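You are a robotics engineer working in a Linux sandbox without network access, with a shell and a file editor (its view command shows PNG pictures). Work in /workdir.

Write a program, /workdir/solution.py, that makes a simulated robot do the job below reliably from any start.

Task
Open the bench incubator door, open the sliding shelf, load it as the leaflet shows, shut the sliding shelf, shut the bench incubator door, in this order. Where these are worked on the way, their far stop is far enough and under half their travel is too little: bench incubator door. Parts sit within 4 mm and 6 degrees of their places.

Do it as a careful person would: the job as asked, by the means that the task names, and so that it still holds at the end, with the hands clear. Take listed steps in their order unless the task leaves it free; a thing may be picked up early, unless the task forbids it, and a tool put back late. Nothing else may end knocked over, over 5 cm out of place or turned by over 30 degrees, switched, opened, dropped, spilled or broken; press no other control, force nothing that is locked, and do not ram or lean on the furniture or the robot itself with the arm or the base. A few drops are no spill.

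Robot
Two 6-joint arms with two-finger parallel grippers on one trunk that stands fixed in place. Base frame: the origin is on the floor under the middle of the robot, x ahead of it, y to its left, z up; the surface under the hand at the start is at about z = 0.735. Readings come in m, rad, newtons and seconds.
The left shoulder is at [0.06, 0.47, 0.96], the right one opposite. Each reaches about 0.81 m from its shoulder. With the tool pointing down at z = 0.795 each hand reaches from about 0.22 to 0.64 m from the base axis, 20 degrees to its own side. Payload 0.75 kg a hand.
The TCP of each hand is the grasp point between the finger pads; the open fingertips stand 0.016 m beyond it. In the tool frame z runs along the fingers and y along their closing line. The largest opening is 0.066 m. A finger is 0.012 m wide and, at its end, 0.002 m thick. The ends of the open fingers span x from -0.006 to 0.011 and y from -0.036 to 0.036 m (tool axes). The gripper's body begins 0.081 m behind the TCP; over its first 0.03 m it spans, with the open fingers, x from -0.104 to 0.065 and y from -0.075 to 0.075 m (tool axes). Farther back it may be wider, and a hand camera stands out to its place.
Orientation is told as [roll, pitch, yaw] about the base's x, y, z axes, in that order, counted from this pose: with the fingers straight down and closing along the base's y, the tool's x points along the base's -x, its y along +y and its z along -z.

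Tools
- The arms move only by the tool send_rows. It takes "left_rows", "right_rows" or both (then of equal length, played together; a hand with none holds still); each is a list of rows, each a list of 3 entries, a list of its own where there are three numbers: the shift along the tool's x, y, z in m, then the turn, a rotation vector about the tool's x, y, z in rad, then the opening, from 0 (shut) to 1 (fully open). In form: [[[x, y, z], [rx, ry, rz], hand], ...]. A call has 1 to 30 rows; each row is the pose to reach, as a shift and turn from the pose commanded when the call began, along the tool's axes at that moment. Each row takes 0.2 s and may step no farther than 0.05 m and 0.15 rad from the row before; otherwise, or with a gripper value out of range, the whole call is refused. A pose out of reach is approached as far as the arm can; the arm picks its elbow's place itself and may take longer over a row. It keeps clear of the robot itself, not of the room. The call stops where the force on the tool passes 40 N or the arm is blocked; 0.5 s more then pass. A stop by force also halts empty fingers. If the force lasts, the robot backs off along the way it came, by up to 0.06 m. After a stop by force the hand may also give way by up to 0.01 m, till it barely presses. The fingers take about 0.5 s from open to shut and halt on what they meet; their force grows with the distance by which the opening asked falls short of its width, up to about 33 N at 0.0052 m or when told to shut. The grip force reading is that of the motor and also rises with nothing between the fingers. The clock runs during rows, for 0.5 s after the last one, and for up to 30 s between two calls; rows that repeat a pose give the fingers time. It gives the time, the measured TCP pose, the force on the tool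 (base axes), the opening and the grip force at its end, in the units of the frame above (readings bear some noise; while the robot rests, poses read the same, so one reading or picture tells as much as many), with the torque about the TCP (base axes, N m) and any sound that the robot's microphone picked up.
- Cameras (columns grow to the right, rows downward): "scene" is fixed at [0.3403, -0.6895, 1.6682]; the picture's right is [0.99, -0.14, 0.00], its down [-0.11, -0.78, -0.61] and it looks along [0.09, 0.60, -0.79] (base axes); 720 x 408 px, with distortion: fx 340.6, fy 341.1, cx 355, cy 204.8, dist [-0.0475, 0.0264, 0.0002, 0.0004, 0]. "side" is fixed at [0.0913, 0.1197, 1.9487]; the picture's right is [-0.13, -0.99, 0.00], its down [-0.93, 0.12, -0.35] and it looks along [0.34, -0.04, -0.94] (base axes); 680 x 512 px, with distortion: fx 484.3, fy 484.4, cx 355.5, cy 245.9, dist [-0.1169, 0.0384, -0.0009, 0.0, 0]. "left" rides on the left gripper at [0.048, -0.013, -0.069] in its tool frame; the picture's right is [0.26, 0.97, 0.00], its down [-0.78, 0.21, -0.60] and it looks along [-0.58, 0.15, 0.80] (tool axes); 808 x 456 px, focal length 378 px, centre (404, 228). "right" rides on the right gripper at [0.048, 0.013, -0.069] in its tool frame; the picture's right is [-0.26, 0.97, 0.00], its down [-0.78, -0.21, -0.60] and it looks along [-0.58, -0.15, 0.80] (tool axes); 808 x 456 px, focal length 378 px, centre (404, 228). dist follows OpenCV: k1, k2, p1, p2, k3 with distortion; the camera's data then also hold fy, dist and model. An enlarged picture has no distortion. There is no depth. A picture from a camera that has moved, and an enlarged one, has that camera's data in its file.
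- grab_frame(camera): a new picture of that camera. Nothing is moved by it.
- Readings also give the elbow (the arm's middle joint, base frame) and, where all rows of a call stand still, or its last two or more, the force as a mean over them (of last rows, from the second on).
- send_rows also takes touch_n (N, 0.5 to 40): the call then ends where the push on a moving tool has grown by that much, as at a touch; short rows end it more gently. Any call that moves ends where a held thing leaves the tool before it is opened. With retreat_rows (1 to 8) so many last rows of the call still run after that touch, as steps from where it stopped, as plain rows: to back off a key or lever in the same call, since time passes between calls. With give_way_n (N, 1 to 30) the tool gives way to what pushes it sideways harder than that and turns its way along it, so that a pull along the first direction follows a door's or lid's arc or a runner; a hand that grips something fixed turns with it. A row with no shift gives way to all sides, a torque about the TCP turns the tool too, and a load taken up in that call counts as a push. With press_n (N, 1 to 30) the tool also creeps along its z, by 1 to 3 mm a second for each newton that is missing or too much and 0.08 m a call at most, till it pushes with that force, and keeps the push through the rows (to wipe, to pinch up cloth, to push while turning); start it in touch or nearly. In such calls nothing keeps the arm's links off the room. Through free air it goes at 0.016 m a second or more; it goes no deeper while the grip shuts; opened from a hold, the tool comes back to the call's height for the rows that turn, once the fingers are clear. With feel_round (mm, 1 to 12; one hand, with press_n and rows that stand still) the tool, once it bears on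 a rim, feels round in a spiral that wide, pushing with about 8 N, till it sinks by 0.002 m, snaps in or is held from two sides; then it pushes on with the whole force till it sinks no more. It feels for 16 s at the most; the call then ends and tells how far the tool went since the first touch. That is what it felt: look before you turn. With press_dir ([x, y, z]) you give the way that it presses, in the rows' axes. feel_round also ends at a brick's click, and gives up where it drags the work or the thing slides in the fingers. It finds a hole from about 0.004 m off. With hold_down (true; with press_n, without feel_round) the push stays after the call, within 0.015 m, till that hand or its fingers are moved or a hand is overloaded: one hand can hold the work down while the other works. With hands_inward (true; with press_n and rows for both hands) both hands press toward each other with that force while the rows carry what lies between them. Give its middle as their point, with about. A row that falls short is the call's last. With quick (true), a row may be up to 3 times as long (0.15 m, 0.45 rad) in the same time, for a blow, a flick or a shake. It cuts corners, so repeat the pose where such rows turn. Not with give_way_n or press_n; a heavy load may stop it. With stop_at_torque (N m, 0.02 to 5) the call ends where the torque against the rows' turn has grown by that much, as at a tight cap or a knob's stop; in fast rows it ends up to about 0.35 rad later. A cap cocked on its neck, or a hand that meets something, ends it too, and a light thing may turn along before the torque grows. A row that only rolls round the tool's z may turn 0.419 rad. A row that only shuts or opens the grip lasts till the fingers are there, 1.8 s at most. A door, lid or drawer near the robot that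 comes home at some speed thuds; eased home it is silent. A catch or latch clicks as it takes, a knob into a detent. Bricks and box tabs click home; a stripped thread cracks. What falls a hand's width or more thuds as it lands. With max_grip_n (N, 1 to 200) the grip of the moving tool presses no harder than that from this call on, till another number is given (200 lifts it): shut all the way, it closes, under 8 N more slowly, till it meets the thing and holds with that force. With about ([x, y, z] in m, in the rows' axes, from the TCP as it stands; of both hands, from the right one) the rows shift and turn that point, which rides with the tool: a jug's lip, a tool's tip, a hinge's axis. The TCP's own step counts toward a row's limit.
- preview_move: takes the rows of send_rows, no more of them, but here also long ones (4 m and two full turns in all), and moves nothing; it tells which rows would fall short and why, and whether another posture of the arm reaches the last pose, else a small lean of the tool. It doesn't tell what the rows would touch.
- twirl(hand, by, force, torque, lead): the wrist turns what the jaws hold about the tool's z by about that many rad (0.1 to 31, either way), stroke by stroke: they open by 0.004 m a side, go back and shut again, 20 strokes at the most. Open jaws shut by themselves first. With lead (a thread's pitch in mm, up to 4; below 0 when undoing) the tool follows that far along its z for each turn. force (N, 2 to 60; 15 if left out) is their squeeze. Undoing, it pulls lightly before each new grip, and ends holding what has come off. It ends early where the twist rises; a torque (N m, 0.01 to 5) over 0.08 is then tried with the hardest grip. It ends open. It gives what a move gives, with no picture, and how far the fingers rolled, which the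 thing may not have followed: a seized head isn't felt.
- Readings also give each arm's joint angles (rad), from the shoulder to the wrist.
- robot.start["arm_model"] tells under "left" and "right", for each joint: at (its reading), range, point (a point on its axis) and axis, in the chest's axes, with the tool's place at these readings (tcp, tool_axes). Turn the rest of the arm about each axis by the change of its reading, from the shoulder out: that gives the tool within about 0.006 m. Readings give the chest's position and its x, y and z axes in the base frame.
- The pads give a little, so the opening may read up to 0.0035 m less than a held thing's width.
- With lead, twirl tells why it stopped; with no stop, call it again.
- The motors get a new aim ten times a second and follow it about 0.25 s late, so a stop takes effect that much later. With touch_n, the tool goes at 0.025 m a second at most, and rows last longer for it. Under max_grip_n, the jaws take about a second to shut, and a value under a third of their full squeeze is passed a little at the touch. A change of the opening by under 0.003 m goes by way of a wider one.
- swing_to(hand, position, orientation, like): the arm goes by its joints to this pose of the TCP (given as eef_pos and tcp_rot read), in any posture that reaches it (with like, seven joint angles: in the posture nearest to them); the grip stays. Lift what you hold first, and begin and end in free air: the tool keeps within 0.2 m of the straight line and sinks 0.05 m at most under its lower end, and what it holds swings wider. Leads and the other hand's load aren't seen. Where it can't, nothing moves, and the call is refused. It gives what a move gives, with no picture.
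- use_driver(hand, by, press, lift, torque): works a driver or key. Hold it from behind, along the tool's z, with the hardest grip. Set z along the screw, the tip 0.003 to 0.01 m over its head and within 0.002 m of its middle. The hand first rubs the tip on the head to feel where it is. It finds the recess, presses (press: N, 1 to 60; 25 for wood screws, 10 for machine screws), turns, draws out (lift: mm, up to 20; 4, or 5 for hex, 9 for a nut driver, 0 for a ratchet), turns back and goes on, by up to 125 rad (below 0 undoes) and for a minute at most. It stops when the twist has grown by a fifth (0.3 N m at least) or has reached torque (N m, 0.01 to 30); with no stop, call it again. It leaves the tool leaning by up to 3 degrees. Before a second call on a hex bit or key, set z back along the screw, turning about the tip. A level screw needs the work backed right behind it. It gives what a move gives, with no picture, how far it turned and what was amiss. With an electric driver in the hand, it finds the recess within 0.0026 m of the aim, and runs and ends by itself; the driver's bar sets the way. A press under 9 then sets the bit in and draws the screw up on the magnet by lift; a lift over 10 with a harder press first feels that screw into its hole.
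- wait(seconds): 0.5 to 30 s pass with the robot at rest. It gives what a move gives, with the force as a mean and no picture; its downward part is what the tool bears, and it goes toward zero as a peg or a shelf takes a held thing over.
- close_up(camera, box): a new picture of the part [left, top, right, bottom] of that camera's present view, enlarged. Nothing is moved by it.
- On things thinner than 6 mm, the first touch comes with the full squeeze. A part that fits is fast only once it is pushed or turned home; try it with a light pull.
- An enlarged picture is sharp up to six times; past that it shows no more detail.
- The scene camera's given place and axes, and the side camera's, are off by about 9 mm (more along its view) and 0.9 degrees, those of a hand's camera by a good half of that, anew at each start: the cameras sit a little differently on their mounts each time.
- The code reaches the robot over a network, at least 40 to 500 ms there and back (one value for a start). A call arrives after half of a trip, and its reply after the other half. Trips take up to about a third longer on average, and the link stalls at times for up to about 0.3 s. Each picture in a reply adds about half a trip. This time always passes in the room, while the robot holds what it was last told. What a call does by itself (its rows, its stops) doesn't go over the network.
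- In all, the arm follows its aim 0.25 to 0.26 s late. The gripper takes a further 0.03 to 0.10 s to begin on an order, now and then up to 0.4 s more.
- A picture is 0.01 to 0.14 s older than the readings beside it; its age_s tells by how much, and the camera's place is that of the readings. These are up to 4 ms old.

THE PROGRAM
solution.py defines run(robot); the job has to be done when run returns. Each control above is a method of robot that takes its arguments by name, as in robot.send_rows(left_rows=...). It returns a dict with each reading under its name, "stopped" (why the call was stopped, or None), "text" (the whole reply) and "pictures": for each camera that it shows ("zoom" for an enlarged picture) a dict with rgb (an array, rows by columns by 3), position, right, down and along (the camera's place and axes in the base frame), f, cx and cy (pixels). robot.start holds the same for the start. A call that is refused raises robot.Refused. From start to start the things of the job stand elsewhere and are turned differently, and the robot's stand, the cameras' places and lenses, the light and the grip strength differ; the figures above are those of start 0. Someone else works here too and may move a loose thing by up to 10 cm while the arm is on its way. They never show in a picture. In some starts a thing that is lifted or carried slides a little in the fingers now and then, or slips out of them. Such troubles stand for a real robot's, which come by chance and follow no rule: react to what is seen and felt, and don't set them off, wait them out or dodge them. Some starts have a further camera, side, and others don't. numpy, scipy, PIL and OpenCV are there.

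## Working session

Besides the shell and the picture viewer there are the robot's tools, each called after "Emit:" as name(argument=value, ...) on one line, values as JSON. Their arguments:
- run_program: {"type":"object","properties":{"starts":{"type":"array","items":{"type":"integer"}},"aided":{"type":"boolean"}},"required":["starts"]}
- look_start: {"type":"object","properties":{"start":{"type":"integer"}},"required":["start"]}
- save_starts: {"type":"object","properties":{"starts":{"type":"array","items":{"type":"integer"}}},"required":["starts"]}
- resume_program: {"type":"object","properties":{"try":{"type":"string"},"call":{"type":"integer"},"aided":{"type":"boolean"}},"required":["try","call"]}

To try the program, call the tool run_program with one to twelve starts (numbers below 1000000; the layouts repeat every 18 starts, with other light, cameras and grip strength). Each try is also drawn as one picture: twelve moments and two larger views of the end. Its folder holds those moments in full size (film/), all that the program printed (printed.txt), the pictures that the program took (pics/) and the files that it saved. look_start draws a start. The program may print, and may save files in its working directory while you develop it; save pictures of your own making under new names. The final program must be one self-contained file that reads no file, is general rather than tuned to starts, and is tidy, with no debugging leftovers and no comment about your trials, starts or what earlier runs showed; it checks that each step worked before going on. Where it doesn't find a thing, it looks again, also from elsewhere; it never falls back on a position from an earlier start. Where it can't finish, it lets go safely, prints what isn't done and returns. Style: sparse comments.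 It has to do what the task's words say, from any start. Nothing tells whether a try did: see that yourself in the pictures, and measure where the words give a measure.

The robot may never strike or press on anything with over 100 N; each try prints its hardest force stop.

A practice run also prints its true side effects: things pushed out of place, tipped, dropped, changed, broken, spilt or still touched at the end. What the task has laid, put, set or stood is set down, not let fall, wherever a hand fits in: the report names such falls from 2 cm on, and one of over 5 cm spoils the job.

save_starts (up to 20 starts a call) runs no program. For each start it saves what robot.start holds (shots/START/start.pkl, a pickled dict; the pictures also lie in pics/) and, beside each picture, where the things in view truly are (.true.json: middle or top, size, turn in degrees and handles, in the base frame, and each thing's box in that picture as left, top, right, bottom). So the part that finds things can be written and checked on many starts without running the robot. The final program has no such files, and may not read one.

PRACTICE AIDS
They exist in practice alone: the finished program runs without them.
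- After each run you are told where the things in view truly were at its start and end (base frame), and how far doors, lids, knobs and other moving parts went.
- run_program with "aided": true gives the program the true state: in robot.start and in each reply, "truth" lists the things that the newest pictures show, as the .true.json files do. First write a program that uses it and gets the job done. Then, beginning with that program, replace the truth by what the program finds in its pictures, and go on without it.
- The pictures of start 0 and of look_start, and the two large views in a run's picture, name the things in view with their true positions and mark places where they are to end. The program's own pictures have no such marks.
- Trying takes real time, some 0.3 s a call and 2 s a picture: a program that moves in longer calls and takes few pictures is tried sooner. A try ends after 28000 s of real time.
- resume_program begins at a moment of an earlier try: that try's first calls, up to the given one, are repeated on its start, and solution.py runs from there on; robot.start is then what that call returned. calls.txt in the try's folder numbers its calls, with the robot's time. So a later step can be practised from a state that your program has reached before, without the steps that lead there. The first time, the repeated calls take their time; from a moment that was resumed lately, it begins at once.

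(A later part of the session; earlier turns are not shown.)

```bash
cd /workdir; ls; wc -l src/*.py
```

```text
ed.py
exp
lg
mk.sh
mont.py
pics
runs
shots
solution.py
src
start0
tr.py
v
  318 src/a_arm.py
   85 src/b_solid.py
  209 src/c_vision.py
  125 src/d_calib.py
  154 src/e_scene.py
   81 src/f_find.py
  334 src/g_plan.py
  224 src/h_hand.py
  378 src/i_job.py
   78 src/z_dev.py
 1986 total
```

```bash
cd /workdir; cat src/h_hand.py
```

```text
# ---------------------------------------------------------------- handling

HOVER = 0.006
GAZES = np.array([about(2, yaw) @ about(1, lean) @ about(0, roll) @ DOWN for yaw in np.arange(16) * np.pi / 8
                  for lean in (-0.7, -0.35, 0, 0.3, 0.6) for roll in (-0.35, 0, 0.35)])


class Hand(Arm):
    """An arm that knows the bench and handles the things on it."""

    def __init__(self, link, name):
        super().__init__(link, name)
        self.rest = flat(0.27, self.side * 0.45, 1.05) @ pose(DOWN)
        self.bench = self.other = self.thing = self.held = self.grasp = None

    @property
    def load(self):
        return carry(self.held, self.thing.kind.solid) if self.thing else join()

    @property
    def width(self):
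        return self.grasp.width if self.thing else self.opening

    @property
    def world(self):
        return self.bench.solids(self.thing)

    def park(self):
        if norm((self.tool - self.rest)[:3, 3]) > 0.02:
            self.travel(self.rest)

    def travel(self, tool):
        if tool is not self.rest:
            self.other.park()
        self.trim = np.zeros(6)
        up, pace = (self.held[:3, 2], 0.03) if self.thing else (None, 0.04)
        for leg in Roadmap(self, [self.aimed, self.angles(tool)], self.width, self.world, self.load, up).legs():
            self.follow(leg[1:], pace)

    def clear_of(self, tool, length):
        return way_out(self, tool, self.width, self.world, length, self.load)

    def back_off(self, length):
        self.line(self.clear_of(self.forward(self.aimed), length), 0.012)

    def views(self, points, without=None, distances=(0.17, 0.22, 0.28)):
        """Pictures of these points, each from another side."""
        sight = carry(self.mount, np.outer(distances, unit(np.array([0, -0.3, 1]))))
        tools = np.concatenate([pose(GAZES, points.mean(0) - GAZES @ reach) for reach in sight])
        tools = tools[hazard(self, tools, SPAN, self.world, roomy=0.03) < 1]
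        blockers, sights = self.bench.solids(without), (tools @ self.mount)[:, :3, 3] - points.mean(0)
        shown = np.array([copy.copy(self.open_shot).stand(tool).shows(points, blockers).mean() for tool in tools])
        merit = shown + 0.7 * unit(sights)[:, 2] - norm(sights) + RANDOM.normal(0, 0.02, len(tools))
        while (shown > 0.15).any():
            effort = norm((self.angles(tools) - self.aimed) * LEVERS)
            best = np.argmax(merit - 0.4 * effort + (shown > 0.15) * 100)
            self.travel(tools[best])
            if self.opening < SPAN:
                self.grip(SPAN)
            yield self.watch()
            shown[best] = 0
            merit -= 0.5 * np.exp(-(norm(unit(sights) - unit(sights[best])) / 0.4) ** 2)

    def watch(self):
        """Take a picture, and note which of the things that it should show are gone."""
        shot = self.look()
        blockers = carry(shot.tool, self.load)
        for thing in self.bench.things:
            if thing is not self.thing and not thing.seated and not thing.lost:
                thing.lost = self.bench.misses(thing, shot, blockers)
        return shot

    def find_again(self, thing):
        """Look at a thing where it is believed to be."""
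        for shot in itertools.islice(self.views(thing.points, thing), 3):
            if self.bench.refit(thing, [shot], 0.008):
                return shot
        thing.lost = True
        raise Retry(f"the {thing.kind.name} is not where it was")

    def reach(self, tool, tolerance=0.002):
        self.line(tool, 0.012)
        for _ in range(3):
            dbg('      reach', (self.tool - tool)[:3, 3] * 1e3)  # DEV
            if norm((self.tool - tool)[:3, 3]) < tolerance:
                return
            self.correct()
        if norm((self.tool - tool)[:3, 3]) > 0.006:
            raise Retry(f"something is in the way of the {self.name} hand")

    def pick(self, thing, grasp):
        kind, shots = thing.kind, [self.find_again(thing)]
        world, hold = self.bench.solids(thing), grasp.tool
        thing.frame = thing.frame @ kind.turns[hold_costs(kind, [(self, grasp)], thing.frame, world).argmin()]
        self.opening = grasp.wide
        self.travel(self.clear_of(thing.frame @ hold, 0.035))
        shots.append(self.watch())
        if thing.lost:
            raise Retry(f"the {kind.name} has moved")
        self.bench.refit(thing, shots, 0.003)
        thing.lost = True
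        self.reach(thing.frame @ hold)
        self.grip(0)
        dbg('    gripped', kind.name, self.gap, grasp.width)  # DEV
        if not grasp.holds(self.gap):
            self.grip(grasp.wide)
            raise Retry(f"the grip missed the {kind.name}")
        slip = inverse(self.tool) @ thing.frame @ hold
        self.held = twist(np.r_[slip[:3, 3] * [1, 0, 1], rotvec(slip[:3, :3]) * [0, 1, 0]]) @ inverse(hold)
        self.thing, self.grasp, thing.lost = thing, grasp, False
        self.trim, self.aimed = np.zeros(6), self.q
        if self.bench.on_shelf(thing):
            self.line(shifted(self.tool, max(depth_of(kind, thing.frame, world) + 0.004, 0.02) * UP), 0.008)
        else:
            self.back_off(0.025)
        self.see_load()

    def see_load(self):
        """Measure how the thing lies between the fingers."""
        if not self.grasp.holds(self.gap):
            raise Retry(f"the {self.thing.kind.name} slipped out")
        shot = self.watch()
        fit = self.grasp.fit(self.thing.kind, shot, self.held, self.world)
        dbg('    load', self.thing.kind.name, round(fit.support, 2), fit.count, fit.change * 1e3, self.gap, off(self.thing.kind, fit.frame))  # DEV
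        if fit.support > GOOD_FIT:
            self.held = inverse(shot.tool) @ fit.frame

    def suited(self, frames):
        """That one of the frames, in any of the load's equal turns, which gives the hand most room."""
        frames = (frames[..., None, :, :] @ self.thing.kind.turns).reshape(-1, 4, 4)
        costs = hazard(self, frames @ inverse(self.held), self.grasp.ajar, self.world)
        return frames[np.argmin(costs + 10 * norm((frames - self.tool)[:, :3, 3]))]

    def bring(self, frame, height):
        """Carry the load to where a short straight move leads to this height above a frame."""
        near = self.clear_of(self.holding_at(frame, height), 0.025)
        self.back_off(0.02)
        self.travel(near)
        self.see_load()

    def holding_at(self, frame, lift=0.0):
        tool = shifted(frame @ inverse(self.held), lift * UP)
        q = self.angles(tool)
        if not self.allows(q, 0.06) or clearance(arm_solids(self, q[None], self.width), self.world)[0] < -0.002:
            raise Retry(f"the hand has no room to set the {self.thing.kind.name} down as it is held")
        return tool

    def above(self, frame):
        return (self.tool - frame @ inverse(self.held))[2, 3]

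    def set_down(self, frames):
        frame = self.suited(frames)
        height = depth_of(self.thing.kind, frame, self.world) + 0.002
        self.bring(frame, height)
        self.line(self.holding_at(frame, height), 0.008)
        for press in (0.001, 0.003):
            self.line(self.holding_at(frame, -press), 0.005)
            if self.above(frame) < 0.001:
                break
        dbg('    down', self.above(frame) * 1e3)  # DEV
        if self.above(frame) > 0.011:
            raise Retry(f"the {self.thing.kind.name} met something on its way down")
        self.release(self.grasp.wide, 0.035)

    def highest(self, frame, held):
        """How far the load is above a frame, with what it has given way in the fingers since it was held so."""
        self.see_load()
        rise = carry(self.tool @ (self.held - held), self.thing.kind.solid)[..., 2].max()
        dbg('    highest', (self.tool @ held - frame)[:3, 3] * 1e3, rise * 1e3)  # DEV
        return (self.tool - frame @ inverse(held))[2, 3] + rise

    def insert(self, middle, depth):
        """Lower the load, which is just above its seat, between guides of this depth."""
        mouth = max(depth - 0.003, 0.6 * depth)
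        for x, y in ((0, 0), (0, 0), (-1, 0), (1, 0), (0, 1), (0, -1)):
            frame = flat(0.0014 * x, 0.0014 * y) @ middle
            self.reach(self.holding_at(frame, depth + HOVER), 0.003)
            self.see_load()
            if norm(rotvec((inverse(self.tool) @ self.holding_at(frame))[:3, :3])) > 0.03:
                self.reach(self.holding_at(frame, depth + HOVER), 0.003)
            held = self.held
            self.aim(self.holding_at(frame, depth - 0.001), held[:3, 3])
            self.dip(self.holding_at(frame, max(depth - 0.01, -0.002))[2, 3])
            height = self.highest(frame, held)
            if height > mouth and depth < 0.0073:
                self.stir()
                height = self.highest(frame, held)
            if 0.0025 < height < mouth:
                self.line(self.holding_at(frame, -0.002), 0.008)
                height = self.highest(frame, held)
            if height < min(mouth, 0.004 + 0.1 * depth):
                return self.release(self.grasp.ajar, 0.035 + depth)
        raise Retry(f"the {self.thing.kind.name} does not go into its place")

    def release(self, opening, length):
        self.relax()
        if self.thing:
            self.thing.frame, self.thing = self.tool @ self.held, None
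        self.grip(opening)
        self.back_off(length)

    def recover(self):
        """Get clear after a mishap, and set down what is still in the hand."""
        self.trim = np.zeros(6)
        self.relax()
        if self.thing and not self.grasp.holds(self.gap):
            self.thing.lost = True
            self.release(self.grasp.ajar, 0.03)
        elif self.thing:
            self.back_off(0.03)
            self.see_load()
            self.set_down(free_spots(self.thing.kind, self.world))
        elif clearance(arm_solids(self, self.q[None], self.width), self.world)[0] < ROOMY:
            self.back_off(0.035)

    def let_go(self):
        """Lower the load where it is, till something bears it, and release it."""
        if self.thing:
            with contextlib.suppress(Retry):
                while (self.tool - self.forward(self.aimed))[2, 3] < 0.005:
                    self.line(shifted(self.forward(self.aimed), -0.004 * UP))
            self.release(self.grasp.ajar, 0.04)
```

```bash
cd /workdir; cat src/i_job.py
```

```text
# ---------------------------------------------------------------- the job

SURVEY = ((0.33, 0.99, 1.2, 0.15), (0.29, 1.04, 0.1, -0.4), (0.26, 0.95, -0.4, 0.0),
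          (0.37, 1.04, -1.4, -0.15), (0.42, 1.05, -2.7, 0.15))
DOOR_HOLD = flat(-0.047, 0.31, 0.179) @ pose(DOWN) @ flat(-PAD)
SHELF_HOLD = flat(-0.108, 0.031, 0.0245) @ pose(about(1, -0.9) @ DOWN) @ flat(-PAD, 0, -0.008)
RELAY_AREA = block((-310, -150), (-170, 200), (0, 16))
SEARCH_PLACES = np.array(list(itertools.product((0.3, 0.48), np.arange(-0.5, 0.6, 0.18))))
FLOORS = TABLE + np.array([0, TRAY_HEIGHT, 0.092, 0.114, 0.144])


class Job:
    def __init__(self, robot):
        link = Link(robot)
        self.hands = self.left, self.right = Hand(link, "left"), Hand(link, "right")
        self.left.other, self.right.other = self.right, self.left
        self.bench, self.seats, self.shots = None, leaflet(), []
        self.loader, self.drawn = self.left, SHELF_ENOUGH

    def sweep(self):
        shots = []
        self.right.follow(self.right.angles(self.right.rest), 0.045)
        for hand in self.hands:
            for row, y in enumerate((0.01, 0.15, 0.29, 0.43)):
                for x, z, yaw, lean in SURVEY[::(-1) ** (row + 1)]:
                    q = hand.angles(flat(x, hand.side * y, z, hand.side * (yaw + 0.2 * row - 0.3))
                                    @ pose(about(1, lean) @ DOWN))
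                    if hand.allows(q, 0.04):
                        hand.follow(q, 0.045)
                        shots.append(hand.look())
            hand.follow(hand.angles(hand.rest), 0.045)
        return shots

    def survey(self):
        self.shots += self.sweep()
        calibration = Calibration(self.hands, self.shots)
        bench = self.take_stock()
        calibration.level([(thing.kind.edges, thing.frame, TABLE + thing.kind.raised) for thing in bench.things],
                          bench.furniture())
        bench = self.take_stock()
        flasks = join(*[thing.solid for thing in bench.things if thing.kind.raised]).reshape(-1, 3) * 1000
        bench.tray = block(*np.c_[flasks.min(0) - 20, flasks.max(0) + 20][:2], (0, flasks[:, 2].min()))
        self.bench = self.left.bench = self.right.bench = bench

    def take_stock(self):
        cabinet = find_cabinet(self.shots)
        if cabinet is None:
            raise Retry("the incubator was not found")
        bench = Bench(cabinet)
        for kind, count in STOCK.items():
            fits = spot(kind, self.shots, TABLE + kind.raised, bench.furniture(), most=count + 1)
            fits.sort(key=lambda fit: -fit.support)
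            dbg('found', kind.name, [(round(float(f.score), 2), round(float(f.support), 2)) for f in fits])  # DEV
            if len(fits) < count or fits[count - 1].support < GOOD_FIT:
                raise Retry(f"not every {kind.name} was found")
            bench.things += [Thing(kind, fit.frame) for fit in fits[:count]]
        return bench

    def swing_door(self, hand, angles):
        """Lead the door by its handle through these angles, till it stays behind or its catch has taken."""
        bench = self.bench
        hand.opening = 0.036
        hold = bench.door_at(bench.angle) @ DOOR_HOLD
        hand.travel(shifted(hold, 0.06 * UP))
        hand.reach(hold)
        hand.grip(0)
        start, clicks = bench.angle - bench.bearing(hand.tool), hand.link.clicks
        try:
            if not 0.008 < hand.gap < 0.015:
                raise Retry("the grip missed the door's handle")
            for before, angle in itertools.pairwise([bench.angle, *angles]):
                arc = [bench.door_at(step) @ DOOR_HOLD for step in np.linspace(before, angle, 12)[1:]]
                hand.follow(hand.angles(arc), 0.012)
                dbg('   door', np.degrees([angle, start + bench.bearing(hand.tool)]), hand.force)  # DEV
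                lag = (angle - start - bench.bearing(hand.tool)) * np.sign(angle - before)
                if (lag > 0.013 and angle != angles[0]) or (hand.link.clicks > clicks and angle < 0.003):
                    break
        finally:
            bench.angle = start + bench.bearing(hand.tool)
            hand.release(0.036, 0.05)
            self.see_door(hand)

    def see_door(self, hand):
        bench = self.bench
        frame = bench.door_at(bench.angle)
        for shot in itertools.islice(hand.views(carry(frame, DOOR_EDGES[DOOR_EDGES[:, 0, 1] > 0.2, 0])), 3):
            fit = Fit(DOOR_EDGES, frame, [shot], [0, 0, 0, 0, 0, 0.06], bench.solids())
            dbg('   see door', round(fit.support, 2), fit.count, np.degrees([bench.angle, bench.angle + fit.change[5]]), moving())  # DEV
            if fit.support > GOOD_FIT:
                bench.angle += fit.change[5]
                return

    def halfway(self):
        """The angle of the door at which its handle is as near to one arm as to the other."""
        return min(np.linspace(0.3, 1.2, 30), key=lambda angle: abs((self.bench.door_at(angle) @ DOOR_HOLD)[1, 3]))

    def bring_door(self, angles):
        """Swing the door to these angles, each arm doing its own part of the way."""
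        halfway, way = self.halfway(), 1 if angles[0] > 1.2 else -1
        first, second = self.hands[::way]
        if (halfway - self.bench.angle) * way > 0.1:
            self.swing_door(first, [halfway])
        if abs(angles[0] - halfway) > 0.1:
            self.swing_door(second, angles)

    def open_door(self):
        self.bring_door(np.radians(np.arange(78, 96, 0.7)))
        if self.bench.angle < DOOR_ENOUGH:
            raise Retry("the door is not open far enough")

    def shut_door(self):
        if self.bench.angle > DOOR_SHUT:
            self.bring_door(np.radians(np.arange(1.5, -3, -0.7)))
        if self.bench.angle > DOOR_SHUT:
            raise Retry("the door is not shut")

    def slide_shelf(self, places):
        """Lead the shelf by its handle through these places, till it meets a stop. Tells whether it did."""
        bench, hand = self.bench, self.left
        self.hand_shelf_to(hand)
        hand.opening = 0.03
        hold = bench.deck @ SHELF_HOLD
        hand.travel(hold @ flat(z=-0.05))
        hand.reach(hold)
        hand.grip(0)
        start, forces = hand.tool[0, 3], []
        try:
            if not 0.005 < hand.gap < 0.013:
                raise Retry("the grip missed the shelf's handle")
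            for place in places:
                hand.line(bench.deck @ flat(bench.out - place) @ SHELF_HOLD, 0.008)
                forces.append(hand.force)
                dbg('   shelf', place, bench.out + start - hand.tool[0, 3], hand.force)  # DEV
                if norm(forces[-1] - forces[0]) > 9:
                    return True
            return False
        finally:
            bench.slide(bench.deck @ flat(hand.tool[0, 3] - start))
            hand.release(0.03, 0.045)
            self.see_shelf()

    def see_shelf(self):
        bench, spread = self.bench, [0.012, 0.005, 0.004, 0, 0, 0.012]
        if bench.out < 0.05:
            return
        shots = list(itertools.islice(self.loader.views(carry(bench.deck, SHELF_EDGES[::20, 0] + 0.002 * UP)), 3))
        if not bench.refit_shelf(shots, spread):
            bench.refit_shelf(shots, spread, np.arange(-0.016, bench.out + 0.008, 0.016))

    def hand_shelf_to(self, hand):
        """The arms differ by a few millimetres, so the one that works at the shelf measures it itself."""
        if hand is not self.loader:
            self.loader = hand
            self.see_shelf()

    def open_shelf(self):
        for enough in (SHELF_ENOUGH, SHELF_ENOUGH - 0.008):
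            self.slide_shelf(SHELF_OUT + np.array([-0.008, -0.003, 0.001]))
            if self.bench.out > enough:
                self.drawn = self.bench.out
                return
        raise Retry("the shelf is not out far enough")

    def shut_shelf(self):
        if self.bench.out > 0.002:
            home = self.slide_shelf(np.arange(0.006, -0.02, -0.002))
            if not home or self.bench.out > 0.006:
                raise Retry("the shelf is not shut")

    def loose(self, *kinds):
        return [thing for kind in kinds for thing in self.bench.things if thing.kind is kind and not thing.seated]

    def carry_out(self, move):
        say(move)  # DEV
        if move.cost > TOUCHING:
            raise Retry(f"there is no way to move the {move.thing.kind.name}")
        if move.spot is None or move.spot[2, 3] > TABLE:
            self.hand_shelf_to(move.arm)
        move.arm.pick(move.thing, move.grasp)
        if move.spot is not None:
            move.arm.set_down(move.spot)
            self.seek_lost()

    def goal_of(self, thing, bench):
        return next(seat for seat in self.seats if seat.kind is thing.kind and not seat.filled).goal(bench)

    def make_room(self):
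        """Move aside what the open door and shelf would cover, unless that is easier once the door is open."""
        bench, later = self.bench, self.bench.opened(SHELF_OUT)
        keep_clear = join(later.fittings(), carry(bench.cabinet, RELAY_AREA))
        self.seek_lost()
        for thing in [thing for thing in self.loose(*STOCK) if not bench.on_shelf(thing)] * 2:
            goal = self.goal_of(thing, later)
            if (in_the_open(thing.kind, thing.frame[None], keep_clear)[0]
                    and (thing.kind.raised or Router(self.hands, thing, goal, later, later).here.min() < 40)):
                continue
            move, put_off = (Router(self.hands, thing, goal, now, later, keep_clear).relay()
                             for now in (bench, bench.opened(0)))
            if move.cost < min(TOUCHING, put_off.cost + 20):
                self.carry_out(move)
            elif put_off.cost < TOUCHING:
                keep_clear = join(keep_clear, carry(put_off.spot, thing.kind.solid))

    def next_move(self, seat):
        """The best carry toward filling a seat. What lies astray on the shelf is dealt with first."""
        bench = self.bench
        astray = [thing for thing in self.loose(*STOCK) if bench.on_shelf(thing)]
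        for thing in astray:
            if thing.kind is not seat.kind:
                return Router(self.hands, thing, self.goal_of(thing, bench), bench, bench).relay()
        if astray and seat.kind is PAN:
            return Move(0, astray[0], (self.left, PAN_PINCH))
        routers = [Router(self.hands, thing, seat.goal(bench), bench, bench) for thing in astray or self.loose(seat.kind)]
        move = min((router.direct() for router in routers), key=lambda move: move.cost)
        if seat.kind is PAN:
            move.spot = seat.goal(bench)
        if move.cost > min(TOUCHING, routers[0].there.min() + 40):
            move = min([move] + [router.relay() for router in routers], key=lambda move: move.cost)
        return move

    def uncover(self, thing):
        """Take away what keeps the hands from a thing: shelf, door, or else its nearest neighbour."""
        bench = self.bench
        ways = ((0.055, DOOR_OPEN), (0.055, self.halfway()), (0.025, 0.3))
        costs = [Router(self.hands, thing, thing.frame, bench.opened(*way), bench).here.min() for way in ways]
        dbg('   UNCOVER', thing.kind.name, costs)  # DEV
        neighbours = [other for other in self.loose(*STOCK) if other is not thing]
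        if min(costs) < TOUCHING:
            out, angle = ways[np.argmin(costs + np.array([0, 30, 60]))]
            self.slide_shelf([out])
            if angle < DOOR_OPEN:
                self.bring_door([angle])
        elif neighbours:
            other = min(neighbours, key=lambda other: clearance(other.solid[None], thing.solid, 0.2)[0])
            around = carry(thing.frame, block((-130, 130), (-130, 130), (0, 16)))
            self.carry_out(Router(self.hands, other, self.goal_of(other, bench), bench, bench, around).relay())

    def reopen(self):
        if self.bench.angle < DOOR_ENOUGH:
            self.make_room()
            self.open_door()
        if self.bench.out < self.drawn - 0.007:
            self.make_room()
            self.open_shelf()

    def fill(self, seat):
        for _ in range(10):
            self.seek_lost()
            self.reopen()
            if self.check(seat):
                return
            self.seek_lost()
            move = self.next_move(seat)
            if move.cost > TOUCHING and not self.bench.on_shelf(move.thing):
                self.uncover(move.thing)
                continue
            self.carry_out(move)
            if move.spot is None:
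                hand, frame = move.arm, move.arm.suited(seat.frame(self.bench))
                if seat.kind is PAN:
                    self.thread_pan(frame)
                else:
                    hand.bring(frame, seat.depth + HOVER)
                hand.insert(frame, seat.depth)
        raise Mishap(f"the {seat.kind.name} does not get into its place")

    def review(self):
        """The wells are shallow, so the dishes are looked at once more when everything is loaded."""
        for seat in self.seats:
            if seat.kind is DISH:
                self.fill(seat)

    def thread_pan(self, frame):
        """Take the pinched pan, just above the guides, behind the posts to its seat."""
        hand, deck = self.left, self.bench.deck
        start = flat(*hand.thing.frame[:2, 3], deck[2, 3], yaw_of(hand.thing.frame))
        for stop in [start, *[stop for stop in deck @ PAN_WAY[1:] if stop[1, 3] < start[1, 3] + 0.03], frame]:
            for _ in range(3):
                hand.reach(hand.holding_at(stop, 0.019), 0.003)
                hand.see_load()
                if carry(hand.tool, hand.load)[..., 2].min() > deck[2, 3] + 0.014:
                    break
            else:
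                raise Retry("the pan hangs too low")

    def check(self, seat):
        """Look whether the thing that is at a seat sits in it."""
        bench = self.bench
        for thing in bench.things:
            if thing.kind is seat.kind and norm((thing.frame - seat.frame(bench))[:3, 3]) < 0.012:
                views, shots = self.loader.views(thing.points, thing), []
                for _ in range(2):
                    shots += itertools.islice(views, 2)
                    bench.refit_shelf(shots, [0.006, 0, 0, 0, 0, 0])
                    fit = thing.kind.fit_leaning(thing.frame, shots, bench.solids(thing))
                    dbg('    check', round(fit.support, 2), fit.count, fit.change * 1e3)  # DEV
                    thing.lost = fit.support < POOR_FIT
                    if not thing.lost:
                        thing.frame = fit.frame
                    if seat.takes(thing, bench):
                        return True
        return False

    def seek_lost(self):
        for thing in self.bench.things * 2:
            if thing.lost:
                self.seek(thing)

    def seek(self, thing):
        """Look for a thing, first where it was last and then all over the bench."""
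        bench, kind, last = self.bench, thing.kind, thing.frame[:2, 3]
        others = join(*[other.solid for other in bench.things if not other.lost])
        blockers, taken = join(bench.furniture(), others), join(bench.fittings(), others)
        for place in [last, *sorted(SEARCH_PLACES, key=lambda place: norm(place - last))] * 2:
            hand = self.left if place[1] > bench.cabinet[1, 3] - 0.12 else self.right
            points = np.c_[circle(0.05, *place, 12), np.full(12, TABLE + 0.03)]
            shots = list(itertools.islice(hand.views(np.vstack([points, points + 0.07 * UP]), thing, (0.24, 0.3)), 4))
            fits = [kind.fit_leaning(fit.frame, shots, blockers) if 0.1 < fit.support < GOOD_FIT else fit
                    for floor in FLOORS for fit in spot(kind, shots, floor, blockers, place + [[-0.16], [0.16]])]
            fits = [fit for fit in fits if fit.support > GOOD_FIT and fit.count > 80
                    and clearance(carry(fit.frame, kind.solid)[None], taken)[0] > -0.005]
            dbg('   SEEK', kind.name, place * 1e3, len(shots), [(f.frame[:3, 3] * 1e3, round(float(f.support), 2), f.count, off(kind, f.frame)) for f in fits])  # DEV
            if fits:
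                thing.frame, thing.lost = max(fits, key=lambda fit: fit.support * fit.count ** 0.3).frame, False
                return
        raise Mishap(f"the {kind.name} cannot be found")

    def clear_hands(self):
        for hand in self.hands:
            hand.recover()
        for hand in self.hands:
            hand.park()

    def give_up(self):
        if self.bench and self.insist(self.clear_hands):
            for hand in self.hands:
                with contextlib.suppress(Retry):
                    hand.let_go()

    def steps(self):
        return [("looking over the bench", self.survey), ("making room for the door", self.make_room),
                ("opening the door", self.open_door), ("making room for the shelf", self.make_room),
                ("opening the shelf", self.open_shelf),
                *[(f"loading one {seat.kind.name}", lambda seat=seat: self.fill(seat)) for seat in self.seats],
                ("checking the dishes", self.review), ("shutting the shelf", self.shut_shelf),
                ("shutting the door", self.shut_door), ("clearing the hands", self.clear_hands)]

    def insist(self, step):
        """Do a step, getting clear and starting afresh after each mishap. Returns the last one if it never works."""
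        mishap = None
        for _ in range(7):
            try:
                if mishap and self.bench:
                    for hand in self.hands:
                        hand.recover()
                    self.see_shelf()
                return step()
            except Retry as latest:
                mishap = latest
                dbg('!!!! RETRY', mishap)  # DEV
            except Mishap as latest:
                return latest
        return mishap


def run(robot):
    job = Job(robot)
    steps = job.steps()
    steps = restore(job, steps)  # DEV
    for number, (name, step) in enumerate(steps):
        checkpoint(job, name)  # DEV
        mishap = job.insist(step)
        if mishap:
            job.give_up()
            print(f"Stopped while {name}: {mishap}. Not done:", ", ".join(name for name, _ in steps[number:]))
            return
```

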